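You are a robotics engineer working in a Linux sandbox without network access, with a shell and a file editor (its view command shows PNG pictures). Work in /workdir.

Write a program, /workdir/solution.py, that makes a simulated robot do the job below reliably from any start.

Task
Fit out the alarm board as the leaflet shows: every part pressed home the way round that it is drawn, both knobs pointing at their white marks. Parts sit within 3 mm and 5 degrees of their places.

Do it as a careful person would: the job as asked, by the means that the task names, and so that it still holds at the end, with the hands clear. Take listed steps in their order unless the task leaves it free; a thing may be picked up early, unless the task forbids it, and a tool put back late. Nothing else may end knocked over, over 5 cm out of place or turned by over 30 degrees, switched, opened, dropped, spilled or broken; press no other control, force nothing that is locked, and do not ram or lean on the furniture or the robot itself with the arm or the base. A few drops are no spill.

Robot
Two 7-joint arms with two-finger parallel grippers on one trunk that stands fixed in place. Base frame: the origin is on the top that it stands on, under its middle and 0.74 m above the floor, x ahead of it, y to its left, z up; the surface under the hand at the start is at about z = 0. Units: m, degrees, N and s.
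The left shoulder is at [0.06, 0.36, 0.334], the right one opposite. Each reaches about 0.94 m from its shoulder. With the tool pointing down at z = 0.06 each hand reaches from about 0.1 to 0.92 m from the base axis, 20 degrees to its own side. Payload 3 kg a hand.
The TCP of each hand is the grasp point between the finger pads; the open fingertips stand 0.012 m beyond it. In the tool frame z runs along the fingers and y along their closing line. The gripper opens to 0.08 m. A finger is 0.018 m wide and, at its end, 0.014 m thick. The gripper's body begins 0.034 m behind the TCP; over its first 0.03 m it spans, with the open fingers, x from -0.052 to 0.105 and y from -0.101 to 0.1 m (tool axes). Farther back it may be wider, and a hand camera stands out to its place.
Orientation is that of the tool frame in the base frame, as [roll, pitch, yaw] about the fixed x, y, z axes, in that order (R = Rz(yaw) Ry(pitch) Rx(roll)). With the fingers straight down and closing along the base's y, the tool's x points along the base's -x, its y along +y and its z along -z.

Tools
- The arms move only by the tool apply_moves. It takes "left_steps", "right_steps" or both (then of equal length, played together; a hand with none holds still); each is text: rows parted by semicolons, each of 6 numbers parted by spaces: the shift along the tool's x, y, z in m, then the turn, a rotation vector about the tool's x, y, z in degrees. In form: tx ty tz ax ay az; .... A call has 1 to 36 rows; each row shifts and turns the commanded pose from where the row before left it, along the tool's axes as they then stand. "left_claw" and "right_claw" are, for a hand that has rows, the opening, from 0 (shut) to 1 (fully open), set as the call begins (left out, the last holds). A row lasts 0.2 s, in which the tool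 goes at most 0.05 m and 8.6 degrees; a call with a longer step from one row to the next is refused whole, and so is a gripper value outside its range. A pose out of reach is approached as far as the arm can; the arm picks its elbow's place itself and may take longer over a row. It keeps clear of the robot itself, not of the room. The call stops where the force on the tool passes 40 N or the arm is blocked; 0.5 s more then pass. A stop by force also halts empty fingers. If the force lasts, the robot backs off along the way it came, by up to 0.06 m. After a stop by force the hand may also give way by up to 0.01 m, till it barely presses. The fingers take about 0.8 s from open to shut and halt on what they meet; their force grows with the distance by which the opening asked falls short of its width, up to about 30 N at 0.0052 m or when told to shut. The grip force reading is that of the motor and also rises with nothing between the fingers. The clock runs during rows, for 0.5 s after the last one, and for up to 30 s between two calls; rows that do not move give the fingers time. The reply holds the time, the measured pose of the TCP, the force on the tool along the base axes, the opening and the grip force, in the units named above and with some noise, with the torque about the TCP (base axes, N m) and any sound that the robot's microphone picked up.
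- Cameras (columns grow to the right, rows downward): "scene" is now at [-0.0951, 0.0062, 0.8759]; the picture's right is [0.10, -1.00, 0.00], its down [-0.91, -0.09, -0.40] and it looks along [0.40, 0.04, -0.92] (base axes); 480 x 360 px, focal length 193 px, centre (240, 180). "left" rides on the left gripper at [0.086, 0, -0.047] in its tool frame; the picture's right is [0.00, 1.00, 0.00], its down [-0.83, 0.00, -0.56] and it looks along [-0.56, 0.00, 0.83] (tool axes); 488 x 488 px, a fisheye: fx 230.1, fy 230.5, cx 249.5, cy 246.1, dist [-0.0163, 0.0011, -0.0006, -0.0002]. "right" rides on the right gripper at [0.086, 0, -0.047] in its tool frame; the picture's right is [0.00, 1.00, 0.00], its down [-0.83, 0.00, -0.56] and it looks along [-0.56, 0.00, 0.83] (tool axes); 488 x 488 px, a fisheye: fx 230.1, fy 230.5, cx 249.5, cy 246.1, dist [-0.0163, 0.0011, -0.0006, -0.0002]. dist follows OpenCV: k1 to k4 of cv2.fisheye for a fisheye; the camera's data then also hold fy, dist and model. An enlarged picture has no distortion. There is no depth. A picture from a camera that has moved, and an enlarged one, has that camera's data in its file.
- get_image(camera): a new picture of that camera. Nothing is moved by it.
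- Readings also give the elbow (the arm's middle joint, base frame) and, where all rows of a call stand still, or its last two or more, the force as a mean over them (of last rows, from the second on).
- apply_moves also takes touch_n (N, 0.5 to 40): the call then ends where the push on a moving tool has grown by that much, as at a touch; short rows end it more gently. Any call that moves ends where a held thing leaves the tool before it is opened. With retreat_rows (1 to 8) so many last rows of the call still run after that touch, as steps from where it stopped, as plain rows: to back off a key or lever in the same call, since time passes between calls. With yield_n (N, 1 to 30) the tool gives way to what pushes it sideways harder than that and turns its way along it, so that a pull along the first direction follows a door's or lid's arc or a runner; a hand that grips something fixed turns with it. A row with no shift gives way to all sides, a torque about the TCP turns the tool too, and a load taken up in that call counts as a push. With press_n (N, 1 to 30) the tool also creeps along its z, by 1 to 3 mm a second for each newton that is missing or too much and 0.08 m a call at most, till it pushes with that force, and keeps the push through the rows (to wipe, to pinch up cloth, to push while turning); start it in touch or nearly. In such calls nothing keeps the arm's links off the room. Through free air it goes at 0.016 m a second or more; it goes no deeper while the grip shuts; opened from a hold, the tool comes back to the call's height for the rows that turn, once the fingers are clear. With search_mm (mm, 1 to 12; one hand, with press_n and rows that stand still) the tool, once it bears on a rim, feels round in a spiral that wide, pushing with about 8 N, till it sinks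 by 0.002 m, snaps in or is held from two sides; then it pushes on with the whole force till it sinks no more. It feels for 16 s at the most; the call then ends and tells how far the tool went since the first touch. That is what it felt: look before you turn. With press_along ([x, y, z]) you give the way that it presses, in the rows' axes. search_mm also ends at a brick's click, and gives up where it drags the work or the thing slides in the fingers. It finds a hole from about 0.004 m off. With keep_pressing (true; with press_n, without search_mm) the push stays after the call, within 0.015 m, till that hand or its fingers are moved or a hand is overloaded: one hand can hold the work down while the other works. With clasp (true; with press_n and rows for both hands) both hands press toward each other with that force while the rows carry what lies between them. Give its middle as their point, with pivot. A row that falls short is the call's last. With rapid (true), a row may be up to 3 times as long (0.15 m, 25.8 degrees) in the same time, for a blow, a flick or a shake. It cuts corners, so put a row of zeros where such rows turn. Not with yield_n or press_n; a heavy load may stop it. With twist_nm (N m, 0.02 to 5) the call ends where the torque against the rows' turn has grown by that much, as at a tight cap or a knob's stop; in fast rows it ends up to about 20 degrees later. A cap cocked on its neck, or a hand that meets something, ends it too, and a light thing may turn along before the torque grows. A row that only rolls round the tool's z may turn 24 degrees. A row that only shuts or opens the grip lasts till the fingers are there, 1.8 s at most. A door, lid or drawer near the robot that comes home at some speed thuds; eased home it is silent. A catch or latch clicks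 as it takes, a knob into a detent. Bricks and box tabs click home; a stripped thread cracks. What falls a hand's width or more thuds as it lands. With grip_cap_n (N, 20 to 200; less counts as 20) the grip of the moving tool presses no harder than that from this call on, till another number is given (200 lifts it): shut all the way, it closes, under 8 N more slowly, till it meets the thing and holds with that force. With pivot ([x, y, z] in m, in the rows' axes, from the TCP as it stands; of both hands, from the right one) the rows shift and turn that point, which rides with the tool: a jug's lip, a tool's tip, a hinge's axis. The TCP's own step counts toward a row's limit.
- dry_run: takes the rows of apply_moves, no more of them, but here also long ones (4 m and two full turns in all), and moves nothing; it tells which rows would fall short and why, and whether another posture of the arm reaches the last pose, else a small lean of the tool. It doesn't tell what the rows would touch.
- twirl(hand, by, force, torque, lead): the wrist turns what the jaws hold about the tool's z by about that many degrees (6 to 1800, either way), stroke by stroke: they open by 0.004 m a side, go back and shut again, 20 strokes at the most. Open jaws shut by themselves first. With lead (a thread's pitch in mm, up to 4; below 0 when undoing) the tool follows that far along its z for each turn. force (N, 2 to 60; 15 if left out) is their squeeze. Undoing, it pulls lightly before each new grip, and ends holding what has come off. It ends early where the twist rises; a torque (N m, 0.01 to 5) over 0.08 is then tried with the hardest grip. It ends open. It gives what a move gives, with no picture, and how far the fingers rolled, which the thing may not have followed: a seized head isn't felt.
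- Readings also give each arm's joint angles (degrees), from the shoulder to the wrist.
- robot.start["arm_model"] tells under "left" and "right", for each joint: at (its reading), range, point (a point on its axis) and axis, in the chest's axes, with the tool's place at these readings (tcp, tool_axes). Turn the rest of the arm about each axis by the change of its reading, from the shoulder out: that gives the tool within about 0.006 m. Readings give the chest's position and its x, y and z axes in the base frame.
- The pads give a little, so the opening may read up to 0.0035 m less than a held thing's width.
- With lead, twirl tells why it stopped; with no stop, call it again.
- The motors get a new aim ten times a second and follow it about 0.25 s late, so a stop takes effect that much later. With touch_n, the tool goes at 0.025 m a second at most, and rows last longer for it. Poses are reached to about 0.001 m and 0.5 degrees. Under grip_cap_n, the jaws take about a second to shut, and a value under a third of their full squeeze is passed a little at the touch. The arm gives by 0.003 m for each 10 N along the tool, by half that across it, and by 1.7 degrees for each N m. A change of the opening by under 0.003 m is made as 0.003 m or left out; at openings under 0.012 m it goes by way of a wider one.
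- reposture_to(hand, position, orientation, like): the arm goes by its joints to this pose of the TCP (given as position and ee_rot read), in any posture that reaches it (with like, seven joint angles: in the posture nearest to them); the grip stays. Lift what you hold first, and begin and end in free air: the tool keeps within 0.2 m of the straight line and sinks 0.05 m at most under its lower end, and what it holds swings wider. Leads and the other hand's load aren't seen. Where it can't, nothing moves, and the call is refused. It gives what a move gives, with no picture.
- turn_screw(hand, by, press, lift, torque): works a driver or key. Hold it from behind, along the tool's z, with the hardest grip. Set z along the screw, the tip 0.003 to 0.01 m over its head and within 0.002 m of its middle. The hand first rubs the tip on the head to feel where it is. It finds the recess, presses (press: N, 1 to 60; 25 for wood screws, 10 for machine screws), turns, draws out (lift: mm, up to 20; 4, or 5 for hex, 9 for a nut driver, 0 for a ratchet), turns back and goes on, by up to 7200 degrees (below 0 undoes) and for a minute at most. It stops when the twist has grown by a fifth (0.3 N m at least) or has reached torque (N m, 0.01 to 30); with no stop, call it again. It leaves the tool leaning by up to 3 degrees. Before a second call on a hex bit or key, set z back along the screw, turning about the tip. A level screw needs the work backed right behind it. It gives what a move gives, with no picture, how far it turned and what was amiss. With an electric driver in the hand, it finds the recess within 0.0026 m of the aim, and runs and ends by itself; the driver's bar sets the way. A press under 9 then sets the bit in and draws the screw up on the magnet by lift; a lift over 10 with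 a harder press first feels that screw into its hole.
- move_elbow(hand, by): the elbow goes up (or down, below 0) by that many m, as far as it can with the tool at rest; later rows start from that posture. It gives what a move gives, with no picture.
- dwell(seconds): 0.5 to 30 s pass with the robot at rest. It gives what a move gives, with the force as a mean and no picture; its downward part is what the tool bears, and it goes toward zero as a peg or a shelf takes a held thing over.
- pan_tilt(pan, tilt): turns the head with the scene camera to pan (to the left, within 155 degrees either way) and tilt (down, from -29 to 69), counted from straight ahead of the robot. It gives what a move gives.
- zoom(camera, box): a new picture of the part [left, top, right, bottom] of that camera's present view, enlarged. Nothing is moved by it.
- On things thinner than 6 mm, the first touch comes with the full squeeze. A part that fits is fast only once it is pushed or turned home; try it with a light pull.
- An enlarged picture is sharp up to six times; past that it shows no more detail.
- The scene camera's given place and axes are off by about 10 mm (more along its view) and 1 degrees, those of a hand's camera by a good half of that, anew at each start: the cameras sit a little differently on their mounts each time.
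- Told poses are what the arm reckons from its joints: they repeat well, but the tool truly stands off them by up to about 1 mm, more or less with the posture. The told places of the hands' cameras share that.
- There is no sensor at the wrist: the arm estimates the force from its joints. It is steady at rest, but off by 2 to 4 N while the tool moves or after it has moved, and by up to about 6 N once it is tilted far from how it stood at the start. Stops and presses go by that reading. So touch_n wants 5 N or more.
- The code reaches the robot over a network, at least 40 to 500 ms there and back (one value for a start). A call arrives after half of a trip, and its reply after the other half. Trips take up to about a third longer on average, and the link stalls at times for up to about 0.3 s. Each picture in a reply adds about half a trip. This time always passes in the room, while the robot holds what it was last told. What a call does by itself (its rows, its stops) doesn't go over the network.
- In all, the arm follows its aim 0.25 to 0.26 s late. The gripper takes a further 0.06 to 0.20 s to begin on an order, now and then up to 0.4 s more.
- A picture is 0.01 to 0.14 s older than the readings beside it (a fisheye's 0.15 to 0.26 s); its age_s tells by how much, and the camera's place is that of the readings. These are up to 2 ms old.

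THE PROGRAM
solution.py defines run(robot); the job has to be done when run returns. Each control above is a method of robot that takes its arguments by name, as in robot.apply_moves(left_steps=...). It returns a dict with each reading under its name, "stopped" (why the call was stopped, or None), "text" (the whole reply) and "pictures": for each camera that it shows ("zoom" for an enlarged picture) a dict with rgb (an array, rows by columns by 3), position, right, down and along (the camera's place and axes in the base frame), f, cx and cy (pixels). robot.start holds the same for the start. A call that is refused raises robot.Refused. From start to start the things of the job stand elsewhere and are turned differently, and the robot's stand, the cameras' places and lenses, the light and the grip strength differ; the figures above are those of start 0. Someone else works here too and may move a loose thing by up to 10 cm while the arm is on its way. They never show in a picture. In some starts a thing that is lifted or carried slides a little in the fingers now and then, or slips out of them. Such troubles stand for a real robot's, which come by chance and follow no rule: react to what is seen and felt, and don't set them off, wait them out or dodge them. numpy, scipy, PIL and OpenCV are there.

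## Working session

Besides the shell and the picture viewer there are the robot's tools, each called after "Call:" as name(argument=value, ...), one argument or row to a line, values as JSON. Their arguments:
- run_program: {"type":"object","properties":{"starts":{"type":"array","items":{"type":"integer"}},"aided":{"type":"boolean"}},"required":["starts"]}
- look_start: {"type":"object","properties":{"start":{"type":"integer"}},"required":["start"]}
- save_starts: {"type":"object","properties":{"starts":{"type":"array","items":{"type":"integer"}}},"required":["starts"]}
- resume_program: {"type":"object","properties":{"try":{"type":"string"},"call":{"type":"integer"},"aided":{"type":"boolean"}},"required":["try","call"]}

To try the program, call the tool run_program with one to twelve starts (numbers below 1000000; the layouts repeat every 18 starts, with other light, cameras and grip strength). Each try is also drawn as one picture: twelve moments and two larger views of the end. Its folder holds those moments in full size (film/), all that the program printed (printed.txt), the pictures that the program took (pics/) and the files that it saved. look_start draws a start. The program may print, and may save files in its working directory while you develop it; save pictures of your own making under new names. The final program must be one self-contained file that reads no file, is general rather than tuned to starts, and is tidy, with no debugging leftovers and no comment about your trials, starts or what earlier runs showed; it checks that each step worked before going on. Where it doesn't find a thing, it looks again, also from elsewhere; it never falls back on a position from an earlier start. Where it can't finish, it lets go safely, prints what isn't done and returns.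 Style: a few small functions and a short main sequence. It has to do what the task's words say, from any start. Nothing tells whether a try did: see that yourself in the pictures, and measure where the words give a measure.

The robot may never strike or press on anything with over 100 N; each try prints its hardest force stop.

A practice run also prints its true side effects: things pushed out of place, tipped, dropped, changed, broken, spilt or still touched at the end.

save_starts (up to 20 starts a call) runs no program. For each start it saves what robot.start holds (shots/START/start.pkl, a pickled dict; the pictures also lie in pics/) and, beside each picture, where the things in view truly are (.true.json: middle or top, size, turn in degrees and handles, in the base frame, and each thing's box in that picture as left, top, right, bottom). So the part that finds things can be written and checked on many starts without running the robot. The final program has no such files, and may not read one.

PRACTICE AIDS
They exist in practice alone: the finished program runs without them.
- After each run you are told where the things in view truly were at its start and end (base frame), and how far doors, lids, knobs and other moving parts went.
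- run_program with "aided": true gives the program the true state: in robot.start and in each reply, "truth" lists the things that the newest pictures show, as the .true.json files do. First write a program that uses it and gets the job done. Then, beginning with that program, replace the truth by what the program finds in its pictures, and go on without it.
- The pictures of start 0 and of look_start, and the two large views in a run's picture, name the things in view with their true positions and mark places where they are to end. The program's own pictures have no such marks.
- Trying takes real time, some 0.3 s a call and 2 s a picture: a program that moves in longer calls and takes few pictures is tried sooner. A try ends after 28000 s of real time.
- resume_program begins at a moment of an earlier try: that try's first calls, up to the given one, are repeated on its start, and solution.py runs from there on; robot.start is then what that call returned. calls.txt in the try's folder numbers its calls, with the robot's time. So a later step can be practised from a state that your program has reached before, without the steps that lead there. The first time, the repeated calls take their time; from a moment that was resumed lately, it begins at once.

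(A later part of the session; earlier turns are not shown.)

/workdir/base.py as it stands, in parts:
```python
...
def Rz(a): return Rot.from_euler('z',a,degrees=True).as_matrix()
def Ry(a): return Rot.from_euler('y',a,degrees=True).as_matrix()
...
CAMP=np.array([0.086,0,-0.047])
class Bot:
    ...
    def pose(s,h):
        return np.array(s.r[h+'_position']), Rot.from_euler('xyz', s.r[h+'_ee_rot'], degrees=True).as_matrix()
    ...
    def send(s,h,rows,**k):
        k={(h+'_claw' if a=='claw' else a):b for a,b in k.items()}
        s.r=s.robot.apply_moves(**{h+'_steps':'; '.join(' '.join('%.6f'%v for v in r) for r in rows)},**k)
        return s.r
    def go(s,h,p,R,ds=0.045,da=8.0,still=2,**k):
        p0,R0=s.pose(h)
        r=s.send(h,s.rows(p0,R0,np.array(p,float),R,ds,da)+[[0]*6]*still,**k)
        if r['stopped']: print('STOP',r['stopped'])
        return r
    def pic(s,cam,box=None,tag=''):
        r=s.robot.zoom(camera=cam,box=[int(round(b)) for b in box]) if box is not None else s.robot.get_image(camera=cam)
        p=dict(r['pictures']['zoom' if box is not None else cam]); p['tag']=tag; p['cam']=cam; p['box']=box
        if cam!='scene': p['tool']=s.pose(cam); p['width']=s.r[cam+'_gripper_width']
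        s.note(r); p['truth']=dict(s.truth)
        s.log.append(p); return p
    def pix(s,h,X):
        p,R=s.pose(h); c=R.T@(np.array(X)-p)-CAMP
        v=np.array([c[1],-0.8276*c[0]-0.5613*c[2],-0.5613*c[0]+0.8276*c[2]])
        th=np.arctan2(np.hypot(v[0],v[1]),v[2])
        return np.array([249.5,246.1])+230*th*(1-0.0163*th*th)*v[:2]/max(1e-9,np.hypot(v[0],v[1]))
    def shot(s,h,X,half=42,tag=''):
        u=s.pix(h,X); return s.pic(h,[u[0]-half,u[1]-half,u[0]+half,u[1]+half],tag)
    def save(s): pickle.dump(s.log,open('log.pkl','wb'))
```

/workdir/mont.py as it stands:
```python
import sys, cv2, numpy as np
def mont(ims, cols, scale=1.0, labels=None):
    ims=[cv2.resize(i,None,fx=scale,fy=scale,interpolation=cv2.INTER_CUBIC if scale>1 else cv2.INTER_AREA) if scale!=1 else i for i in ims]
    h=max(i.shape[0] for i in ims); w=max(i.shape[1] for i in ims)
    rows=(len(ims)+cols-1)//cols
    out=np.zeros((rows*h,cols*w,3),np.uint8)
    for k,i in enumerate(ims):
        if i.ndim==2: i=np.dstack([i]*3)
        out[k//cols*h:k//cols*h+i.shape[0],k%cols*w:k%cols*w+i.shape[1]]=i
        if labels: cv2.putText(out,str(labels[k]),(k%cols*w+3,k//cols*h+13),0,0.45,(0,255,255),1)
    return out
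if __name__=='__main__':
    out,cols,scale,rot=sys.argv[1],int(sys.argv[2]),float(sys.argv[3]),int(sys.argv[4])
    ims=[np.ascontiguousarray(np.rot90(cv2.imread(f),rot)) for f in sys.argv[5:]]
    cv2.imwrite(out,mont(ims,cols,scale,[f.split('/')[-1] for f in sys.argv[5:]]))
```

Call:
run_program(
  starts=[0],
  aided=true,
)

```text
start 0: the program crashed; ended at 74 s after 57 calls; force stops 1, the hardest at 40 N; side effects: none; picture: runs/006_start0/film.png
truly, at the start (base frame, m): alarm board middle [0.271, 0.023, 0.016], turned 16.0 degrees; memory chip middle [0.337, 0.282, 0.011], turned 8.0 degrees; controller module middle [0.328, 0.233, 0.014], turned -90.0 degrees; blue relay middle [0.31, 0.364, 0.014], turned 30.0 degrees; round siren middle [0.325, -0.199, 0.017], turned -35.0 degrees; display module middle [0.398, 0.256, 0.014], turned -90.0 degrees; motion sensor middle [0.406, -0.139, 0.019], turned 168.0 degrees; smoke sensor middle [0.392, -0.21, 0.017], turned -82.0 degrees; green terminal block middle [0.42, -0.081, 0.008], turned 137.0 degrees; pointer knob middle [0.244, 0.283, 0.013], turned -166.0 degrees; pointer knob middle [0.21, 0.234, 0.013], turned 105.0 degrees; alarm leaflet middle [0.607, 0.057, 0.133], turned -93.0 degrees; beige parts tray middle [0.328, 0.285, 0.007], turned -90.0 degrees; grey parts tray middle [0.349, -0.229, 0.007], turned -90.0 degrees; orange t-shirt middle [0.375, 0.566, 0.007], its own corners (two of the hem, then the upper outer ends) [[0.237, 0.434, 0.011], [0.512, 0.433, 0.011], [0.422, 0.542, 0.005], [0.328, 0.544, 0.005]], the middle of its top edge [0.375, 0.455, 0.006], 44% lying open
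truly, at the end (base frame, m): alarm board middle [0.271, 0.023, 0.016], turned 16.0 degrees; memory chip middle [0.337, 0.282, 0.011], turned 8.0 degrees; controller module middle [0.328, 0.234, 0.014], turned -88.0 degrees; blue relay middle [0.31, 0.364, 0.014], turned 30.0 degrees; round siren middle [0.325, -0.199, 0.017], turned -35.0 degrees; display module middle [0.398, 0.256, 0.014], turned -90.0 degrees; motion sensor middle [0.406, -0.139, 0.019], turned 168.0 degrees; smoke sensor middle [0.392, -0.21, 0.017], turned -82.0 degrees; green terminal block middle [0.42, -0.081, 0.008], turned 137.0 degrees; pointer knob middle [0.244, 0.283, 0.013], turned -166.0 degrees; pointer knob middle [0.21, 0.234, 0.013], turned 105.0 degrees; red key top middle [0.234, -0.319, 0.011], turned -30.0 degrees; yellow key top middle [0.246, -0.274, 0.011], turned -6.0 degrees; green key top middle [0.273, -0.307, 0.011], turned -105.0 degrees; grey parts tray middle [0.349, -0.229, 0.007], turned -90.0 degrees; alarm leaflet middle [0.607, 0.057, 0.133], turned -93.0 degrees
STOP stopped in row 5 (right hand): the arm was blocked (forearm on something outside); the commanded pose is now the measured one
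STOP stopped in row 2 (right hand): the arm was blocked (forearm on something outside); the commanded pose is now the measured one
STOP stopped in row 3 (right hand): the arm was blocked (forearm on something outside); the commanded pose is now the measured one
STOP stopped in row 6 (left hand): the force on the tool passed its limit at 40 N (the readings are from after the stop); the commanded pose is now the measured one
memory chip 0.0 23.5
Traceback (most recent call last):
  File "solution.py", line 86, in run
    b.go(h,P,R2); b.shot(o,P+R2@[0,0,0.012],42 if 'disp' not in n else 70,'side '+n)
                  ~~~~~~^^^^^^^^^^^^^^^^^^^^^^^^^^^^^^^^^^^^^^^^^^^^^^^^^^^^^^^^^^^^
  File "solution.py", line 49, in shot
    u=s.pix(h,X); return s.pic(h,[u[0]-half,u[1]-half,u[0]+half,u[1]+half],tag)
                         ~~~~~^^^^^^^^^^^^^^^^^^^^^^^^^^^^^^^^^^^^^^^^^^^^^^^^^
  File "solution.py", line 38, in pic
    r=s.robot.zoom(camera=cam,box=[int(round(b)) for b in box]) if box is not None else s.robot.get_image(camera=cam)
      ~~~~~~~~~~~~^^^^^^^^^^^^^^^^^^^^^^^^^^^^^^^^^^^^^^^^^^^^^
Refused: 489 is not a number from 0 to 488
```

View /workdir/tmp/a.png

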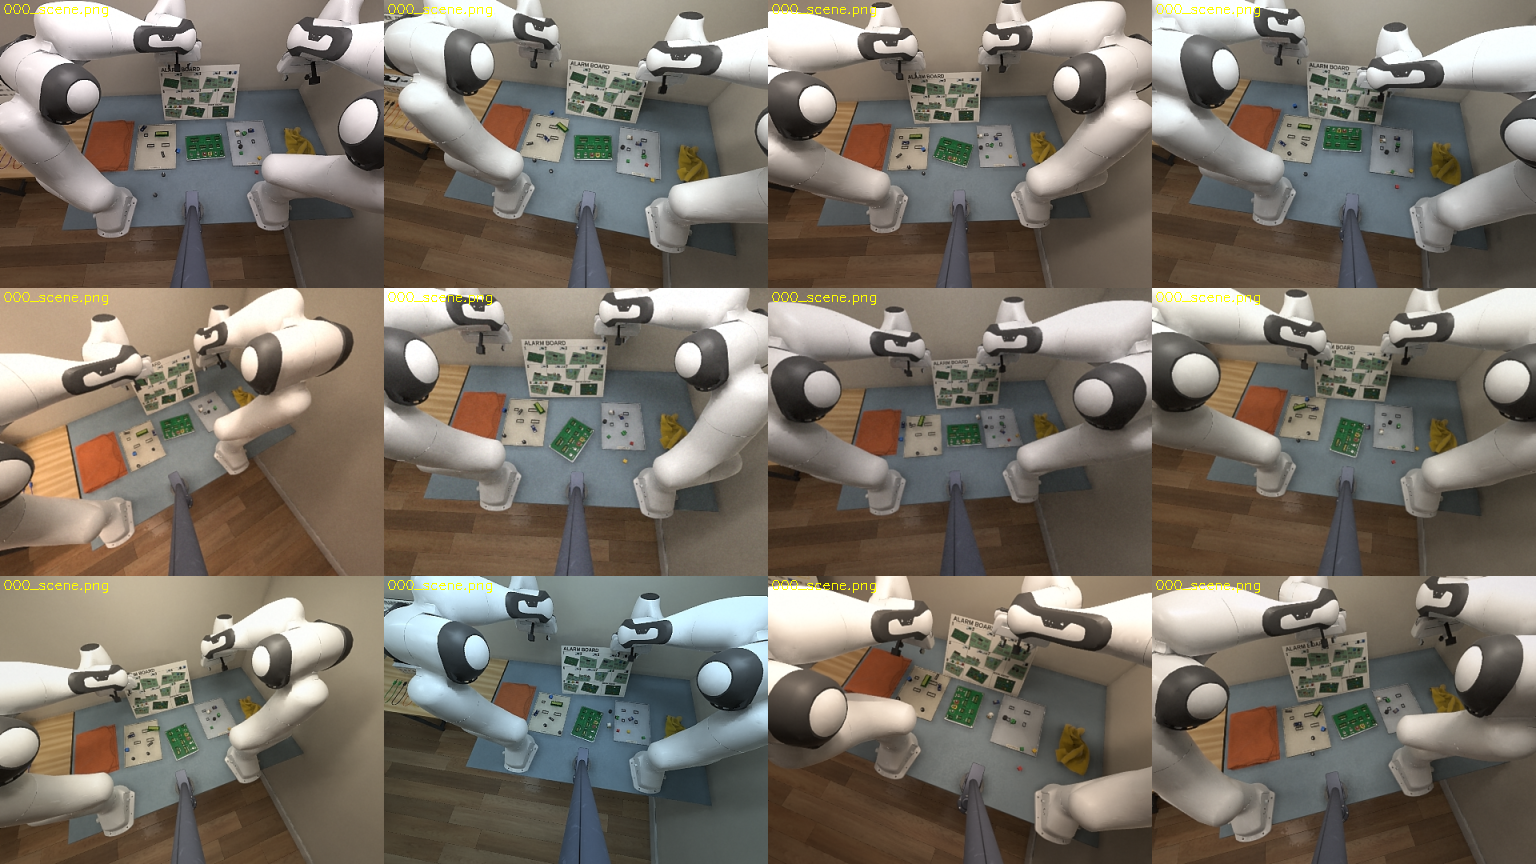

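```bash
cd /workdir; ls runs/006_start0/film; cat runs/006_start0/calls.txt | sed -n 42,57p | tr '\n' ';'; python3 mont.py tmp/a.png 3 1 0 $(ls runs/006_start0/film/* | tail -6)
```

```text
00_0s.png
01_5s.png
02_13s.png
03_19s.png
04_25s.png
05_31s.png
06_44s.png
07_51s.png
08_56s.png
09_63s.png
10_69s.png
11_74s.png
42 51.1 s apply_moves;43 51.2 s zoom;44 53.1 s apply_moves;45 53.3 s zoom;46 56.4 s apply_moves;47 58.2 s apply_moves;48 59.4 s apply_moves;49 61.1 s apply_moves;50 63.1 s apply_moves;51 65.3 s apply_moves;52 68.0 s apply_moves;53 69.2 s apply_moves;54 71.3 s apply_moves;55 71.4 s zoom;56 74.0 s apply_moves;
```

View /workdir/tmp/a.png

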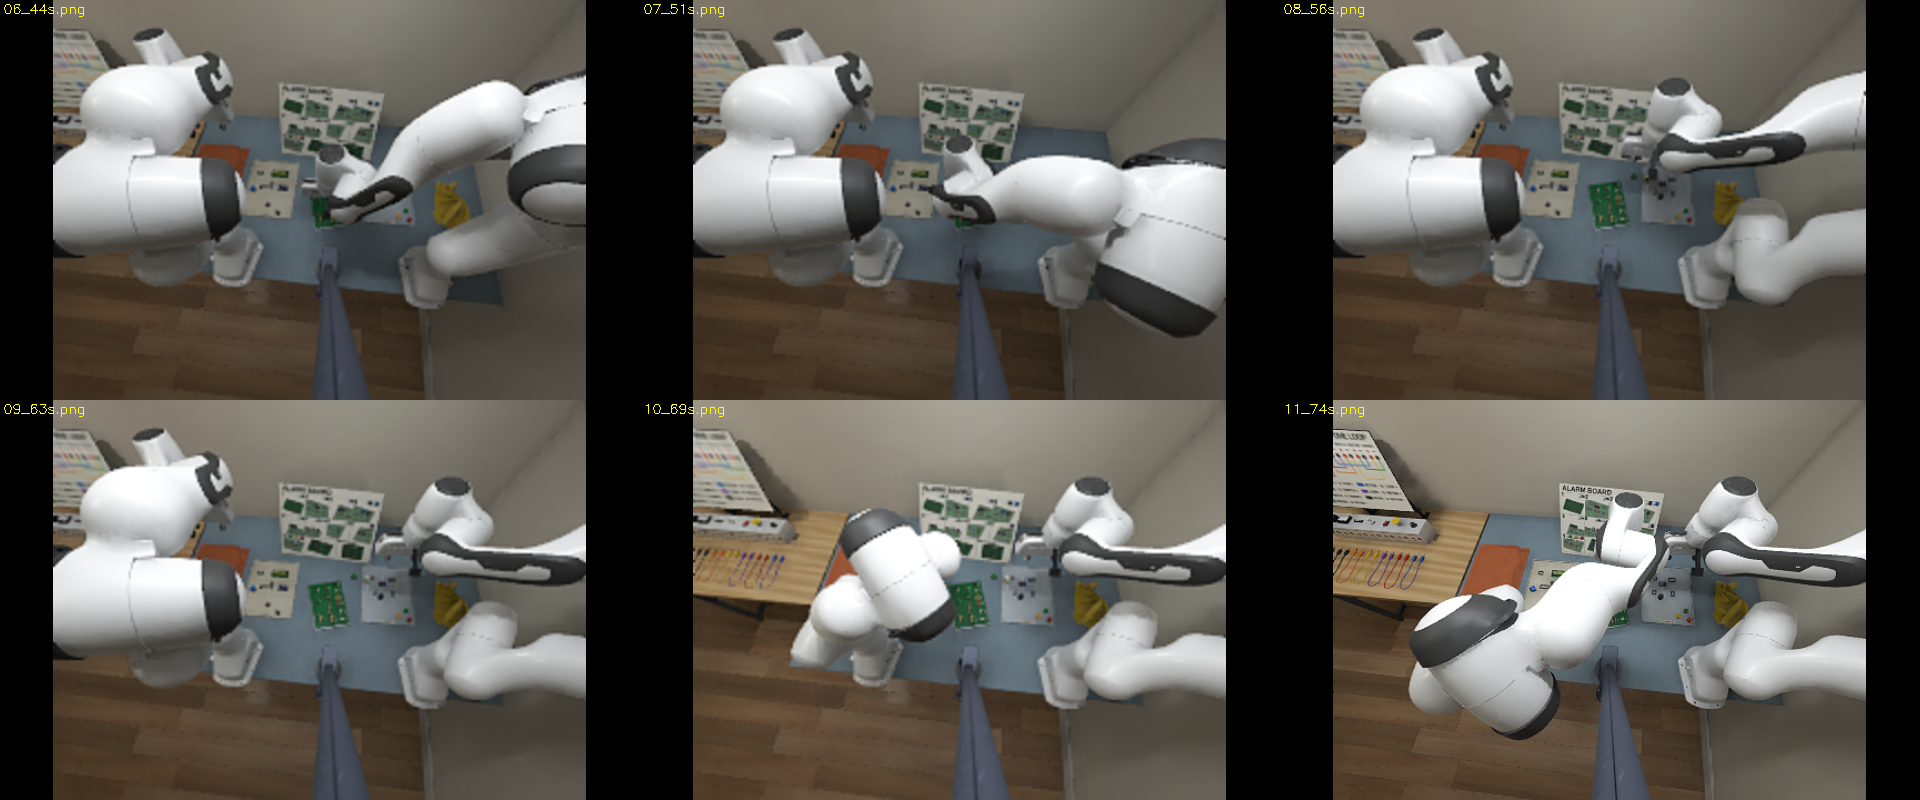

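```bash
cd /workdir; python3 - <<'EOF'
s=open('base.py').read()
s=s.replace("u=s.pix(h,X); return","u=np.clip(s.pix(h,X),half,488-half); return")
s=s.replace("    def save(s)","""    def up(s,h):
        e0=s.r[h+'_elbow']; t=s.r['clock']; s.r=s.robot.move_elbow(hand=h,by=0.2); print(h,'elbow',e0,s.r[h+'_elbow'],s.r[h+'_joint angles'],round(s.r['clock']-t,1))
    def save(s)""")
open('base.py','w').write(s)
EOF
cat base.py > solution.py; cat >> solution.py <<'EOF'

def run(robot):
    b=Bot(robot)
    try: main(b)
    finally: b.save()
def main(b):
    b.go('left',[0.45,0.5,0.35],D); b.go('right',[0.45,-0.45,0.35],D)
    b.pic('scene',[150,110,340,240])
    T=dict(b.truth)
    B=np.array(T['alarm board']['centre']); RB=Rz(T['alarm board']['yaw'])
    home={'left':[0.4,0.45,0.3],'right':[0.4,-0.45,0.3]}
    for h in ('left','right'):
        s=1 if h=='left' else -1
        for yaw,tilt,ht in ((0,30,0.22),(-s*80,0,0.2),(0,0,0.16),(s*90,0,0.18),(s*150,0,0.2)):
            R=Rz(yaw)@Ry(tilt)@D
            ax=R@[-0.5613,0,0.8276]
            b.go(h,B-ax*ht/-ax[2]-R@CAMP,R); b.up(h); b.shot(h,B,115,'board')
            if yaw==0 or (h=='left' and yaw!=150):
                for dx in (-0.055,0.055):
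                    for dy in (-0.04,0.04): b.shot(h,B+RB@[dx,dy,0],70,'boardz')
        b.go(h,[0.35,s*0.1,0.25],D); b.go(h,home[h],D); b.up(h)
    for h,names in (('left',[('controller module',0.027),('memory chip',0.025),('display module',0.026),('pointer knob',0.024)]),('right',[('round siren',0.028),('motion sensor',0.022),('smoke sensor',0.022),('red key top',0.021)])):
        s=1 if h=='left' else -1; o='right' if s==1 else 'left'
        b.go(h,home[h],D)
        Ro=Rz(90*s)@Ry(-40)@D
        b.go(o,[0.35,-s*0.3,0.25],D)
        b.go(o,[0.35,-s*0.16,0.2],Ro); b.up(o)
        for n,z in names:
            if n not in T: b.shot(h,[0.25,s*0.28,0],120); T.update({k:v for k,v in b.truth.items() if k not in T})
            X=np.array(T[n]['centre']); yaw=(T[n]['yaw']+90)%180-90
            R=Rz(yaw)@D; X[2]=z; op=min(1,(T[n]['size'][1]+0.006)/0.08)
            b.go(h,X+[0,0,0.08],R,claw=op); b.go(h,X,R,ds=0.02)
            r=b.send(h,[[0]*6],claw=0); print(n,r[h+'_gripper_width'],r[h+'_grip_force'])
            b.go(h,X+[0,0,0.1],R,ds=0.02)
            b.shot(h,b.pose(h)[0]+[0,0,-0.012],65,'own '+n)
            P=np.array([0.35,s*0.02,0.23])
            for y2,t2 in ((0,0),(-s*90,0),(-s*90,25)):
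                R2=Rz(y2)@Ry(t2)@D
                b.go(h,P,R2); b.shot(o,P+R2@[0,0,0.012],42 if 'disp' not in n else 70,'side '+n)
            if 'contr' in n: X=X+[-0.05,-0.02,0]
            b.go(h,X+[0,0,0.1],R); b.up(h); b.go(h,X+[0,0,0.0005],R,ds=0.02); b.send(h,[[0]*6],claw=op); b.go(h,X+[0,0,0.1],R,ds=0.02)
        b.go(h,home[h],D); b.go(o,[0.35,-s*0.3,0.25],D); b.go(o,home[o],D); b.up(o)
EOF
```

```text
(no output)
```

Call:
run_program(
  starts=[0],
  aided=true,
)

```text
start 0: the program ran to its end; ended at 316 s after 207 calls; force stops 1, the hardest at 40 N; side effects: none; picture: runs/007_start0/film.png
truly, at the start (base frame, m): alarm board middle [0.271, 0.023, 0.016], turned 16.0 degrees; memory chip middle [0.337, 0.282, 0.011], turned 8.0 degrees; controller module middle [0.328, 0.233, 0.014], turned -90.0 degrees; blue relay middle [0.31, 0.364, 0.014], turned 30.0 degrees; round siren middle [0.325, -0.199, 0.017], turned -35.0 degrees; display module middle [0.398, 0.256, 0.014], turned -90.0 degrees; motion sensor middle [0.406, -0.139, 0.019], turned 168.0 degrees; smoke sensor middle [0.392, -0.21, 0.017], turned -82.0 degrees; green terminal block middle [0.42, -0.081, 0.008], turned 137.0 degrees; pointer knob middle [0.244, 0.283, 0.013], turned -166.0 degrees; pointer knob middle [0.21, 0.234, 0.013], turned 105.0 degrees; alarm leaflet middle [0.607, 0.057, 0.133], turned -93.0 degrees; beige parts tray middle [0.328, 0.285, 0.007], turned -90.0 degrees; grey parts tray middle [0.349, -0.229, 0.007], turned -90.0 degrees; orange t-shirt middle [0.375, 0.566, 0.007], its own corners (two of the hem, then the upper outer ends) [[0.237, 0.434, 0.011], [0.512, 0.433, 0.011], [0.422, 0.542, 0.005], [0.328, 0.544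, 0.005]], the middle of its top edge [0.375, 0.455, 0.006], 44% lying open
truly, at the end (base frame, m): alarm board middle [0.271, 0.023, 0.016], turned 16.0 degrees; memory chip middle [0.337, 0.281, 0.011], turned 8.0 degrees; controller module middle [0.278, 0.213, 0.013], turned -90.0 degrees; blue relay middle [0.31, 0.364, 0.014], turned 30.0 degrees; round siren middle [0.324, -0.199, 0.017], turned -35.0 degrees; display module middle [0.398, 0.254, 0.018], turned -88.0 degrees; motion sensor middle [0.407, -0.138, 0.019], turned 168.0 degrees; smoke sensor middle [0.392, -0.21, 0.017], turned -82.0 degrees; green terminal block middle [0.42, -0.081, 0.008], turned 137.0 degrees; pointer knob middle [0.244, 0.283, 0.013], turned -166.0 degrees; pointer knob middle [0.21, 0.233, 0.013], turned 105.0 degrees; red key top middle [0.234, -0.319, 0.011], turned -30.0 degrees; yellow key top middle [0.246, -0.274, 0.011], turned -6.0 degrees; green key top middle [0.273, -0.307, 0.011], turned -105.0 degrees; grey parts tray middle [0.349, -0.229, 0.007], turned -90.0 degrees; yellow duster middle [0.328, -0.493, 0.016], its own corners [[0.414, -0.452, 0.001], [0.434, -0.532, 0.013], [0.223, -0.504, 0.001], [0.283, -0.422, 0.002]], 30% lying open
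ow [-0.0161, 0.2512, 0.6319] [-0.026, 0.2801, 0.6391] [-31.6, -34.8, 16.6, 155.4, 10.8, 58.6, -23.5] 1.1
right elbow [0.1719, -0.2659, 0.6259] [0.1719, -0.2659, 0.6259] [28.0, 12.5, 22.0, 131.8, 21.1, 58.4, 35.8] 0.9
right elbow [0.0519, -0.32, 0.6579] [0.0528, -0.3199, 0.6581] [33.6, -10.3, 26.8, 157.5, 8.5, 31.9, -27.0] 1.0
right elbow [0.113, -0.278, 0.6459] [0.113, -0.278, 0.6459] [29.2, 3.3, 33.9, 151.3, -3.7, 26.1, 65.9] 0.9
right elbow [-0.0481, -0.1869, 0.5889] [-0.0481, -0.1869, 0.5889] [145.4, 33.4, -79.0, 139.9, 49.5, 45.1, 118.8] 1.0
right elbow [-0.1051, -0.1589, 0.5321] [-0.1051, -0.1589, 0.5321] [147.8, 49.7, -84.2, 137.9, 64.0, 57.8, 118.4] 0.9
right elbow [0.0099, -0.1959, 0.6121] [-0.021, -0.272, 0.6378] [145.6, 34.9, -160.8, 155.3, 12.5, 58.7, -25.2] 1.4
right elbow [-0.0551, -0.1848, 0.584] [-0.0299, -0.263, 0.6331] [159.4, 32.0, -134.3, 166.7, 82.9, 58.9, -128.8] 1.3
controller module 0.0179 30.0
left elbow [-0.1659, 0.1869, 0.495] [-0.1659, 0.1869, 0.495] [-20.7, -61.7, 81.2, 173.6, 77.8, 63.1, -103.5] 1.0
memory chip 0.0129 30.3
left elbow [-0.0648, 0.121, 0.5181] [0.0098, 0.2651, 0.6421] [-24.2, -24.0, 53.9, 173.6, 44.1, 28.2, -5.1] 1.7
display module 0.0349 30.1
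left elbow [0.0721, 0.2648, 0.646] [0.079, 0.285, 0.651] [-36.8, -12.7, 60.6, 163.7, 26.6, 25.0, -90.9] 1.2
STOP stopped in row 7 (left hand): the force on the tool passed its limit at 40 N (the readings are from after the stop); the commanded pose is now the measured one
pointer knob 0.0 23.4
left elbow [-0.193, 0.1579, 0.2901] [-0.194, 0.158, 0.2959] [-23.9, -97.6, 87.0, 173.8, 83.3, 100.3, -22.5] 0.9
right elbow [0.0442, -0.1368, 0.5721] [-0.02, -0.2689, 0.6368] [144.7, 34.9, -160.1, 155.3, 13.4, 58.9, -25.9] 1.6
left elbow [-0.068, 0.1349, 0.5329] [0.008, 0.3581, 0.6559] [15.0, -23.2, 11.0, 167.8, 73.2, 41.4, -124.6] 2.3
round siren 0.0221 30.4
right elbow [-0.0968, -0.155, 0.5341] [-0.002, -0.264, 0.6401] [162.2, 23.2, -118.6, 169.4, 44.0, 29.7, 36.5] 1.6
motion sensor 0.0238 30.2
right elbow [-0.0001, -0.1292, 0.557] [0.1011, -0.2561, 0.6411] [114.2, 10.9, -77.0, 153.6, 24.4, 25.9, 27.5] 1.8
smoke sensor 0.0209 30.1
right elbow [-0.0279, -0.0989, 0.51] [0.0989, -0.305, 0.654] [154.2, 6.8, -126.3, 162.4, 14.5, 22.4, 96.4] 2.3
red key top 0.0 23.2
right elbow [-0.1881, -0.1481, 0.3209] [-0.1881, -0.1481, 0.3209] [154.0, 93.7, -95.4, 173.7, 78.4, 97.7, -18.7] 0.9
left elbow [-0.011, 0.242, 0.63] [-0.018, 0.2609, 0.6351] [-37.4, -35.6, 22.0, 155.4, 14.9, 59.0, -27.2] 1.1
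```

```bash
cd /workdir; head -8 runs/007_start0/printed.txt; python3 -c "
import pickle,cv2,numpy as np
from mont import mont
L=pickle.load(open('runs/007_start0/log.pkl','rb'))
f=lambda p,r=0: np.ascontiguousarray(np.rot90(p['rgb'][...,::-1],r))
I=[i for i,p in enumerate(L) if (p['tag'].startswith('own') or p['tag'].startswith('side')) and 'knob' not in p['tag'] and 'key' not in p['tag']]
cv2.imwrite('tmp/a.png',mont([f(L[i],2) for i in I],6,0.66,[str(i)+L[i]['tag'] for i in I]))
"
```

```text
left elbow [0.1551, 0.283, 0.6371] [0.1549, 0.2841, 0.6372] [24.0, 7.7, 22.2, 138.0, 21.5, 58.3, 31.3] 0.9
left elbow [0.024, 0.3429, 0.6581] [0.024, 0.3429, 0.6581] [33.6, -17.0, 24.2, 164.2, 13.0, 32.0, -33.9] 1.0
left elbow [0.0797, 0.2939, 0.6531] [0.0797, 0.2939, 0.6531] [20.1, -3.6, 41.9, 158.8, 6.2, 24.0, 56.0] 1.0
left elbow [-0.0329, 0.2191, 0.6139] [-0.0331, 0.2201, 0.6143] [-27.2, -26.9, 93.0, 147.9, 44.9, 40.1, 118.5] 1.0
left elbow [-0.13, 0.164, 0.5141] [-0.13, 0.165, 0.5142] [-28.2, -55.1, 90.4, 144.2, 68.1, 62.4, 118.7] 0.9
left elbow [-0.0161, 0.2512, 0.6319] [-0.026, 0.2801, 0.6391] [-31.6, -34.8, 16.6, 155.4, 10.8, 58.6, -23.5] 1.1
right elbow [0.1719, -0.2659, 0.6259] [0.1719, -0.2659, 0.6259] [28.0, 12.5, 22.0, 131.8, 21.1, 58.4, 35.8] 0.9
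right elbow [0.0519, -0.32, 0.6579] [0.0528, -0.3199, 0.6581] [33.6, -10.3, 26.8, 157.5, 8.5, 31.9, -27.0] 1.0
```

View /workdir/tmp/a.png

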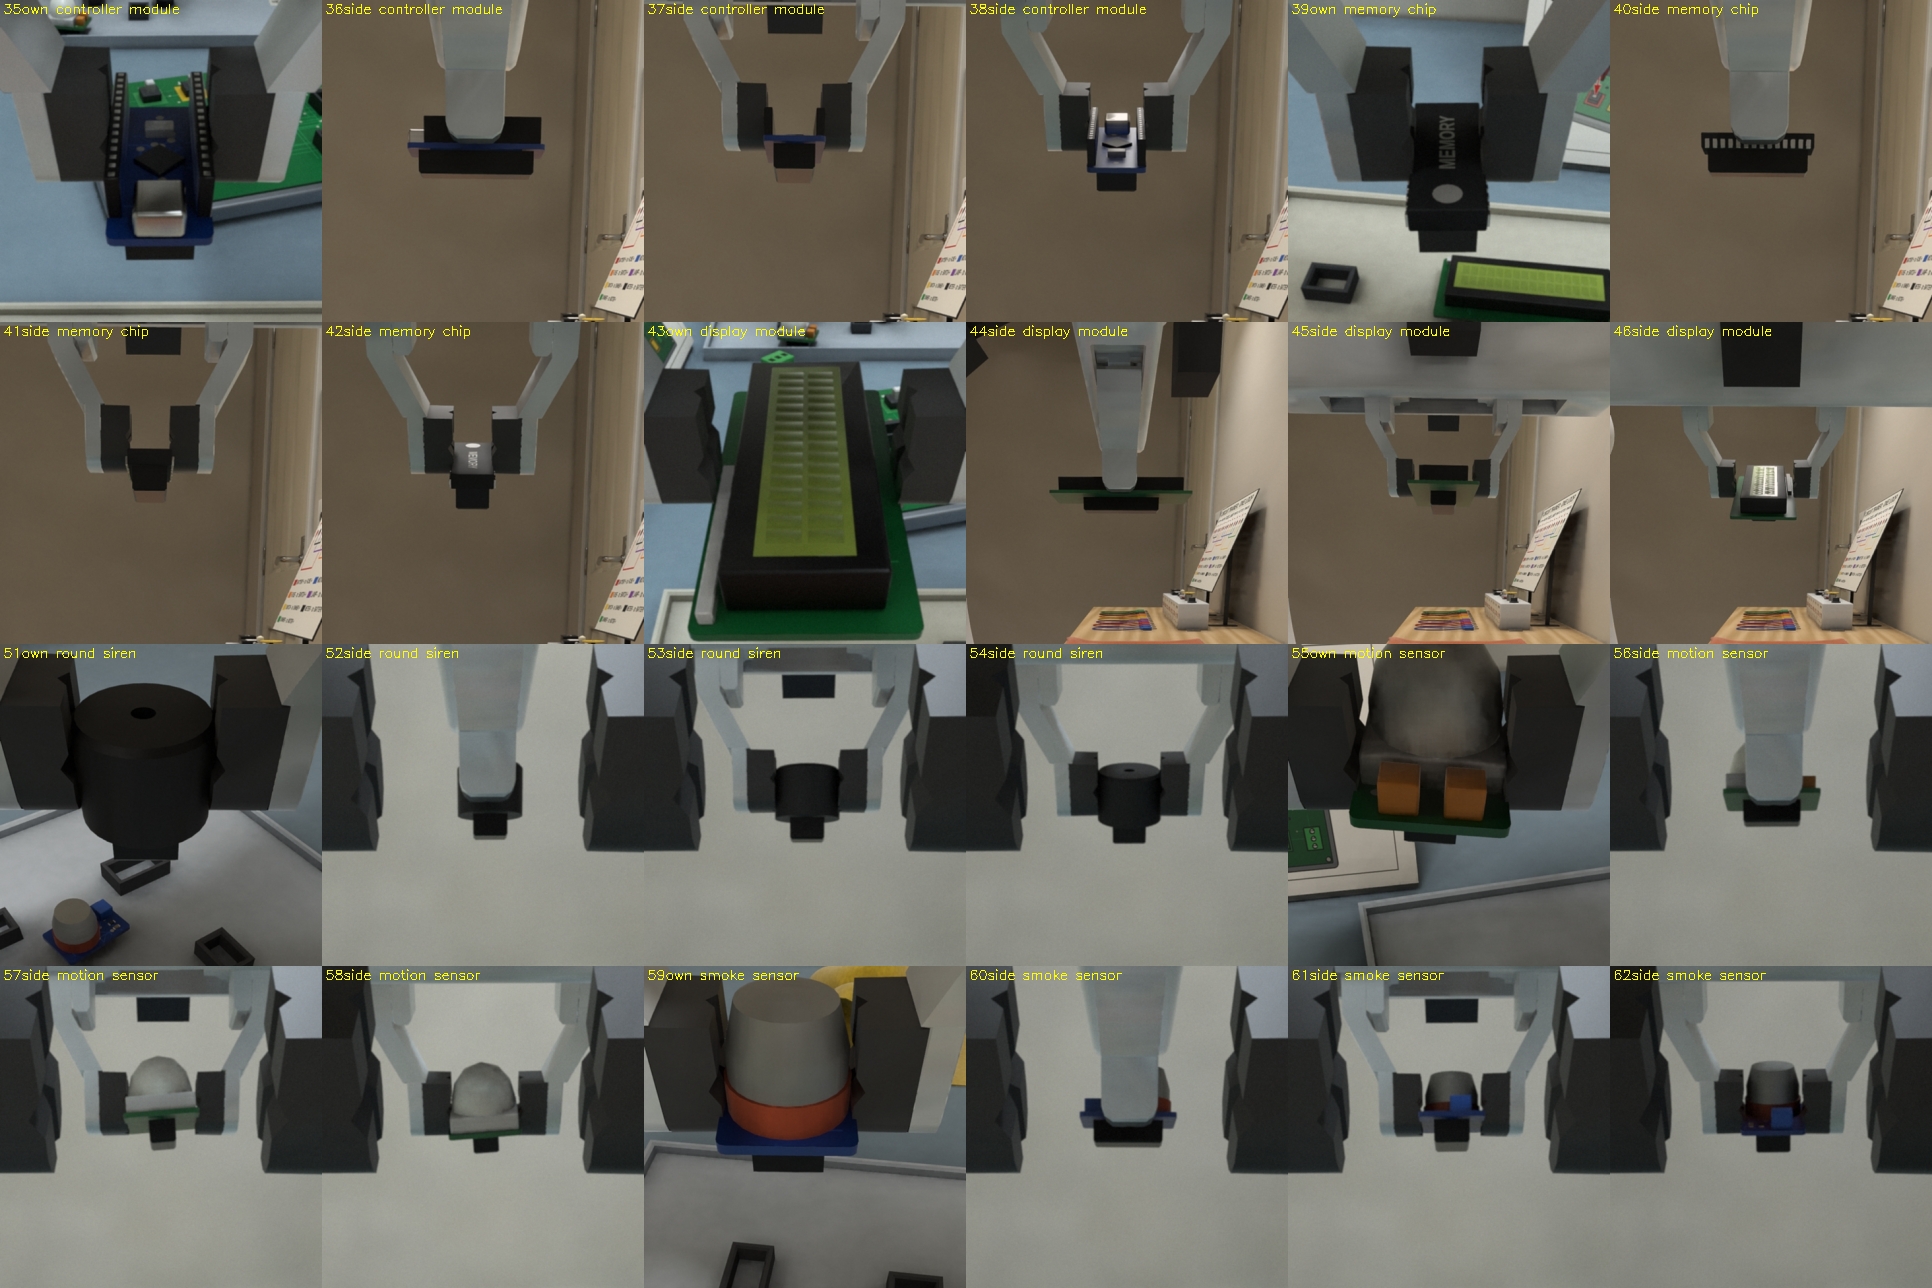

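```bash
cd /workdir; cat > kin.py <<'EOF'
import numpy as np, pickle, cv2
from scipy.spatial.transform import Rotation as Rot
from base import Rz,Ry,Rx,D
def rot(v): return cv2.Rodrigues(np.asarray(v,float))[0]
def rotvec(R): return Rot.from_matrix(R).as_rotvec()
class Kin:
    def __init__(s,start,h):
        m=start['arm_model'][h]; c=np.array(start['chest position'])
        s.q0=np.radians(m['at']); s.lim=np.radians(m['range']); s.pt=np.array(m['point'])+c; s.ax=np.array(m['axis']); s.ax/=np.linalg.norm(s.ax,axis=1)[:,None]
        s.tcp=np.array(m['tcp'])+c; s.R=np.array(m['tool_axes']).T
    def fk(s,q):
        R=np.eye(3); t=np.zeros(3); P=[];A=[]
        for i in range(7):
            p=R@s.pt[i]+t; a=R@s.ax[i]; P.append(p);A.append(a)
            Q=rot(a*(q[i]-s.q0[i])); R=Q@R; t=Q@(t-p)+p
        return R@s.tcp+t,R@s.R,np.array(P),np.array(A)
    def ik(s,p,R,q,fix=None):
        q=q.copy()
        for it in range(60):
            x,Rq,P,A=s.fk(q); e=np.r_[p-x,0.3*rotvec(R@Rq.T)]
            if np.linalg.norm(e)<2e-5: return q
            J=np.r_[np.cross(A,x-P).T,0.3*A.T]
            if fix is not None: J[:,fix]=0
            d=J.T@np.linalg.solve(J@J.T+1e-4*np.eye(6),e); q+=d*min(1,0.4/np.abs(d).max())
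        return None
if __name__=='__main__':
    st=pickle.load(open('shots/0/start.pkl','rb')); K=Kin(st,'left')
    np.set_printoptions(precision=2,suppress=True,linewidth=200)
    print(K.fk(np.radians([15.1, 7.4, 33.2, 141.6, 18.7, 51.0, 34.0]))[0], K.fk(np.radians([-23.9, -97.6, 87.0, 173.8, 83.3, 100.3, -22.5]))[:2])
    rng=np.random.default_rng(0)
    for z in (0.02,0.08):
      for r in (0.14,0.17,0.2,0.23,0.26,0.29,0.32,0.75,0.78,0.81):
        sols=[]
        for k in range(250):
            q=K.ik(np.array([0.06+r,0.36,z]),D,rng.uniform(K.lim[:,0],K.lim[:,1]))
            if q is None: continue
            q=(q-K.lim.mean(1)+np.pi)%(2*np.pi)+K.lim.mean(1)-np.pi
            mg=np.degrees(np.minimum(q-K.lim[:,0],K.lim[:,1]-q))[:6].min()
            P=K.fk(q)[2]
            if mg>0: sols.append((P[3][2],mg,np.degrees(q),P[3],P[4]))
        print('z',z,'r',r,len(sols))
        for mgm in (2,8):
            ss=[x for x in sols if x[1]>mgm]
            if ss: b=max(ss,key=lambda x:x[0]); print('   ',round(b[1]),b[2].round(),b[3],b[4])
EOF
python3 kin.py
```

```text
[0.3  0.02 0.14] (array([0.26, 0.23, 0.14]), array([[-1.  ,  0.07, -0.06],
       [ 0.07,  1.  ,  0.06],
       [ 0.07,  0.06, -1.  ]]))
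z 0.02 r 0.14 15
    3 [  39.   16.  -16.  171.  146.    8. -123.] [0.2  0.28 0.62] [0.25 0.29 0.23]
z 0.02 r 0.17 21
    5 [ -39.   16.   16.  169. -136.    6.  111.] [0.2  0.45 0.62] [0.26 0.44 0.23]
    8 [ -23.   16.    5.  166. -147.    3.  129.] [0.22 0.42 0.61] [0.29 0.43 0.23]
z 0.02 r 0.2 37
    8 [ -37.   17.   14.  166. -124.    5.  101.] [0.21 0.44 0.61] [0.28 0.45 0.23]
    9 [ -26.   17.    6.  165. -130.    2.  109.] [0.22 0.43 0.61] [0.29 0.44 0.23]
z 0.02 r 0.23 65
    9 [ -36.   17.   13.  165. -111.    4.   88.] [0.21 0.44 0.61] [0.29 0.45 0.23]
    9 [ -36.   17.   13.  165. -111.    4.   88.] [0.21 0.44 0.61] [0.29 0.45 0.23]
z 0.02 r 0.26 79
    3 [-18.  18.  31. 171.  55. -11. -42.] [0.23 0.37 0.61] [0.25 0.3  0.23]
    12 [-16.  17.  -3. 162. -97.  -1.  78.] [0.23 0.41 0.61] [0.3  0.45 0.23]
z 0.02 r 0.29 95
    3 [ -0.  15.   0. 171.   1.  -6.  -0.] [0.22 0.36 0.62] [0.26 0.36 0.23]
    9 [ -3.  17. -12. 165. -62.  -4.  48.] [0.23 0.39 0.61] [0.29 0.43 0.23]
z 0.02 r 0.32 95
    8 [ -0.  16.   0. 166.   0.  -3.  -0.] [0.23 0.36 0.61] [0.29 0.36 0.23]
    8 [  2.  16.   3. 166.  19.  -2. -14.] [0.23 0.35 0.61] [0.29 0.34 0.23]
z 0.02 r 0.75 103
    38 [ 0. 61. -1. 69.  1. 49. -0.] [0.38 0.36 0.41] [0.72 0.36 0.23]
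    38 [ 0. 61. -1. 69.  1. 49. -0.] [0.38 0.36 0.41] [0.72 0.36 0.23]
z 0.02 r 0.78 85
    29 [-0. 70.  0. 53. -0. 57.  0.] [0.39 0.36 0.37] [0.75 0.36 0.23]
    29 [-0. 70.  0. 53. -0. 57.  0.] [0.39 0.36 0.37] [0.75 0.36 0.23]
z 0.02 r 0.81 0
z 0.08 r 0.14 5
z 0.08 r 0.17 8
    3 [  77.   10.  -96.  171. -133.  -14.  115.] [0.15 0.33 0.65] [0.27 0.44 0.29]
z 0.08 r 0.2 21
    12 [  47.    9.  -57.  162. -151.  -15. -219.] [0.17 0.34 0.64] [0.33 0.42 0.29]
    12 [  47.    9.  -57.  162. -151.  -15. -219.] [0.17 0.34 0.64] [0.33 0.42 0.29]
z 0.08 r 0.23 23
    6 [ 151.  -10. -144.  156.  158.  -17. -153.] [0.19 0.38 0.63] [0.37 0.32 0.29]
    16 [ -41.   12.   51.  158.  147.  -17. -139.] [0.19 0.39 0.63] [0.36 0.3  0.29]
z 0.08 r 0.26 54
    9 [  29.   14.  -36.  151. -155.  -19. -211.] [0.21 0.33 0.62] [0.4  0.4  0.29]
    9 [  29.   14.  -36.  151. -155.  -19. -211.] [0.21 0.33 0.62] [0.4  0.4  0.29]
z 0.08 r 0.29 67
    3 [108.  13. -92. 171.  54.  16. -37.] [0.12 0.27 0.64] [0.28 0.31 0.29]
    11 [ -29.   18.   36.  146.  152.  -22. -148.] [0.22 0.39 0.61] [0.42 0.31 0.29]
z 0.08 r 0.32 106
    4 [ 125.    0. -125.  170.    1.   10.   -0.] [0.14 0.36 0.65] [0.29 0.36 0.29]
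    8 [ 93.  14. -79. 166.  52.  18. -36.] [0.14 0.26 0.64] [0.31 0.31 0.29]
z 0.08 r 0.75 95
    45 [ 0. 54. -1. 72.  1. 53. -0.] [0.37 0.36 0.45] [0.72 0.36 0.29]
    45 [ 0. 54. -1. 72.  1. 53. -0.] [0.37 0.36 0.45] [0.72 0.36 0.29]
z 0.08 r 0.78 93
    37 [ 0. 62. -0. 58.  0. 60. -0.] [0.38 0.36 0.41] [0.75 0.36 0.29]
    37 [ 0. 62. -0. 58.  0. 60. -0.] [0.38 0.36 0.41] [0.75 0.36 0.29]
z 0.08 r 0.81 0
```

```bash
cd /workdir; cat > ba.py <<'EOF'
import pickle,cv2,numpy as np,itertools
from scipy.optimize import least_squares
from kin import rot
np.set_printoptions(precision=3,suppress=True,linewidth=200)
L=[p for p in pickle.load(open('runs/007_start0/log.pkl','rb')) if p['tag'].startswith('board')]
def cam(p,x,e=np.zeros(6)):
    R=np.array([p['right'],p['down'],p['along']]).T
    return p['position']+R@x[:3]+e[:3], rot(e[3:])@R@rot(x[3:])
def toplane(p,c,uv,z):
    d=np.c_[(uv[:,0]-p['cx']+0.5)/p['f'],(uv[:,1]-p['cy']+0.5)/p['f'],np.ones(len(uv))]@c[1].T
    return c[0]+d*((z-c[0][2])/d[:,2])[:,None]
def proj(p,c,X):
    v=(X-c[0])@c[1]; return v[:,:2]/v[:,2:]*p['f']+[p['cx']-0.5,p['cy']-0.5]
B=np.array([0.271,0.023]); a=np.radians(16); RB=np.array([[np.cos(a),-np.sin(a)],[np.sin(a),np.cos(a)]])
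def rect(p,c,z,res=0.0002,B=B,RB=RB):
    gx,gy=np.meshgrid(np.arange(-0.115,0.115,res),-np.arange(-0.085,0.085,res))
    X=np.c_[np.c_[gx.ravel(),gy.ravel()]@RB.T+B,np.full(gx.size,z)]
    uv=proj(p,c,X).astype(np.float32).reshape(*gx.shape,2)
    return cv2.remap(p['rgb'],uv[...,0],uv[...,1],cv2.INTER_CUBIC),uv
if __name__=='__main__':
    sift=cv2.SIFT_create(contrastThreshold=0.015); F=[]
    for p in L:
        im,uv=rect(p,cam(p,np.zeros(6)),0.013)
        k,d=sift.detectAndCompute(cv2.cvtColor(im,cv2.COLOR_RGB2GRAY),None)
        xy=np.array([q.pt for q in k],np.float32)
        u=cv2.remap(uv,xy[None,:,0],xy[None,:,1],cv2.INTER_LINEAR)[0]
        ok=(u>8).all(1)&(u<480).all(1)&(np.array([q.size for q in k])<14)
        F.append((xy[ok],u[ok],d[ok]))
    M=[]
    for i,j in itertools.combinations(range(len(L)),2):
        m=[a for a,b in cv2.BFMatcher().knnMatch(F[i][2],F[j][2],k=2) if a.distance<0.8*b.distance]
        I=np.array([a.queryIdx for a in m]);J=np.array([a.trainIdx for a in m])
        if len(m)<15: continue
        ok=np.linalg.norm(F[i][0][I]-F[j][0][J],axis=1)<120
        I,J=I[ok],J[ok]
        if len(I)<15: continue
        H,inl=cv2.findHomography(F[i][0][I],F[j][0][J],cv2.RANSAC,1.5)
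        if inl is None or inl.sum()<20: continue
        s=np.flatnonzero(inl); s=np.random.permutation(s)[:30]
        M.append((i,j,F[i][1][I[s]],F[j][1][J[s]]))
    print(len(M))
    def cams(x): return [cam(p,x[:6] if p['cam']=='left' else x[6:12],x[13+6*i:19+6*i]) for i,p in enumerate(L)]
    def res(x):
        C=cams(x)
        r=[((toplane(L[i],C[i],u,x[12])-toplane(L[j],C[j],v,x[12]))[:,:2]/0.00015).ravel() for i,j,u,v in M]
        e=x[13:].reshape(-1,6)
        return np.r_[np.concatenate(r),(e/[2e-4,2e-4,2e-4,8e-4,8e-4,8e-4]).ravel()]
    x=np.zeros(13+6*len(L)); x[12]=0.013
    s=least_squares(res,x,loss='soft_l1',x_scale=1e-3,max_nfev=25); x=s.x
    print(x[:3]*1e3,np.degrees(x[3:6]),x[6:9]*1e3,np.degrees(x[9:12]),x[12],np.median(np.abs(s.fun)))
    e=x[13:].reshape(-1,6); print(e[:,:3].std(0)*1e3,np.degrees(e[:,3:].std(0)))
    pickle.dump((x,cams(x)),open('tmp/ba.pkl','wb'))
EOF
time python3 ba.py
```

```text
445
[  0.607   0.434 154.325] [-0.044  0.203 -0.066] [ -0.529   0.598 154.781] [ 0.827 -0.197 -0.338] 0.018864920670826957 0.08898150832876521
[4.152 3.586 9.622] [0.01  0.014 0.011]
real	1m35.481s
user	1m51.927s
sys	0m2.865s
```

```bash
cd /workdir; export OMP_NUM_THREADS=1; python3 - <<'EOF'
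s=open('ba.py').read()
s=s.replace("((toplane(L[i],C[i],u,x[12])-toplane(L[j],C[j],v,x[12]))[:,:2]/0.00015).ravel()","((proj(L[j],C[j],toplane(L[i],C[i],u,x[12]))-v)/0.5).ravel()")
s=s.replace("[:30]","[:16]").replace("max_nfev=25","max_nfev=15")
open('ba.py','w').write(s)
EOF
time python3 ba.py
```

```text
445
[-0.362 -2.307  5.313] [-0.053  0.176 -0.011] [-3.105  0.113 14.422] [ 0.828 -0.254 -0.289] 0.014295084342871273 0.2269164476668557
[0.093 0.113 0.109] [0.015 0.025 0.01 ]
real	0m49.130s
user	0m56.123s
sys	0m1.210s
```

```bash
cd /workdir; cat > t1.py <<'EOF'
from ba import *
x,C=pickle.load(open('tmp/ba.pkl','rb'))
ims=[];ws=[]
for p,c in zip(L,C):
    if p['tag']!='boardz': continue
    im,uv=rect(p,c,x[12],0.00015)
    ok=(uv>3).all(2)&(uv<485).all(2)
    ims.append(np.where(ok[...,None],im/np.median(im[ok],axis=0).mean()*70,np.nan).astype(np.float32))
m=np.nanmedian(ims,axis=0); m=np.nan_to_num(m).clip(0,255).astype(np.uint8)[...,::-1].copy()
cv2.imwrite('tmp/boardrect.png',m)
for v in range(-110,111,10):
    u=int(round((v+115)/0.15)); cv2.line(m,(u,0),(u,12),(0,255,255)); cv2.putText(m,str(v),(u-12,26),0,0.4,(0,255,255))
for v in range(-80,81,10):
    u=int(round((85-v)/0.15)); cv2.line(m,(0,u),(12,u),(0,255,255)); cv2.putText(m,str(v),(14,u+4),0,0.4,(0,255,255))
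cv2.imwrite('tmp/a.png',m)
EOF
python3 t1.py 2>/dev/null
```

```text
(no output)
```

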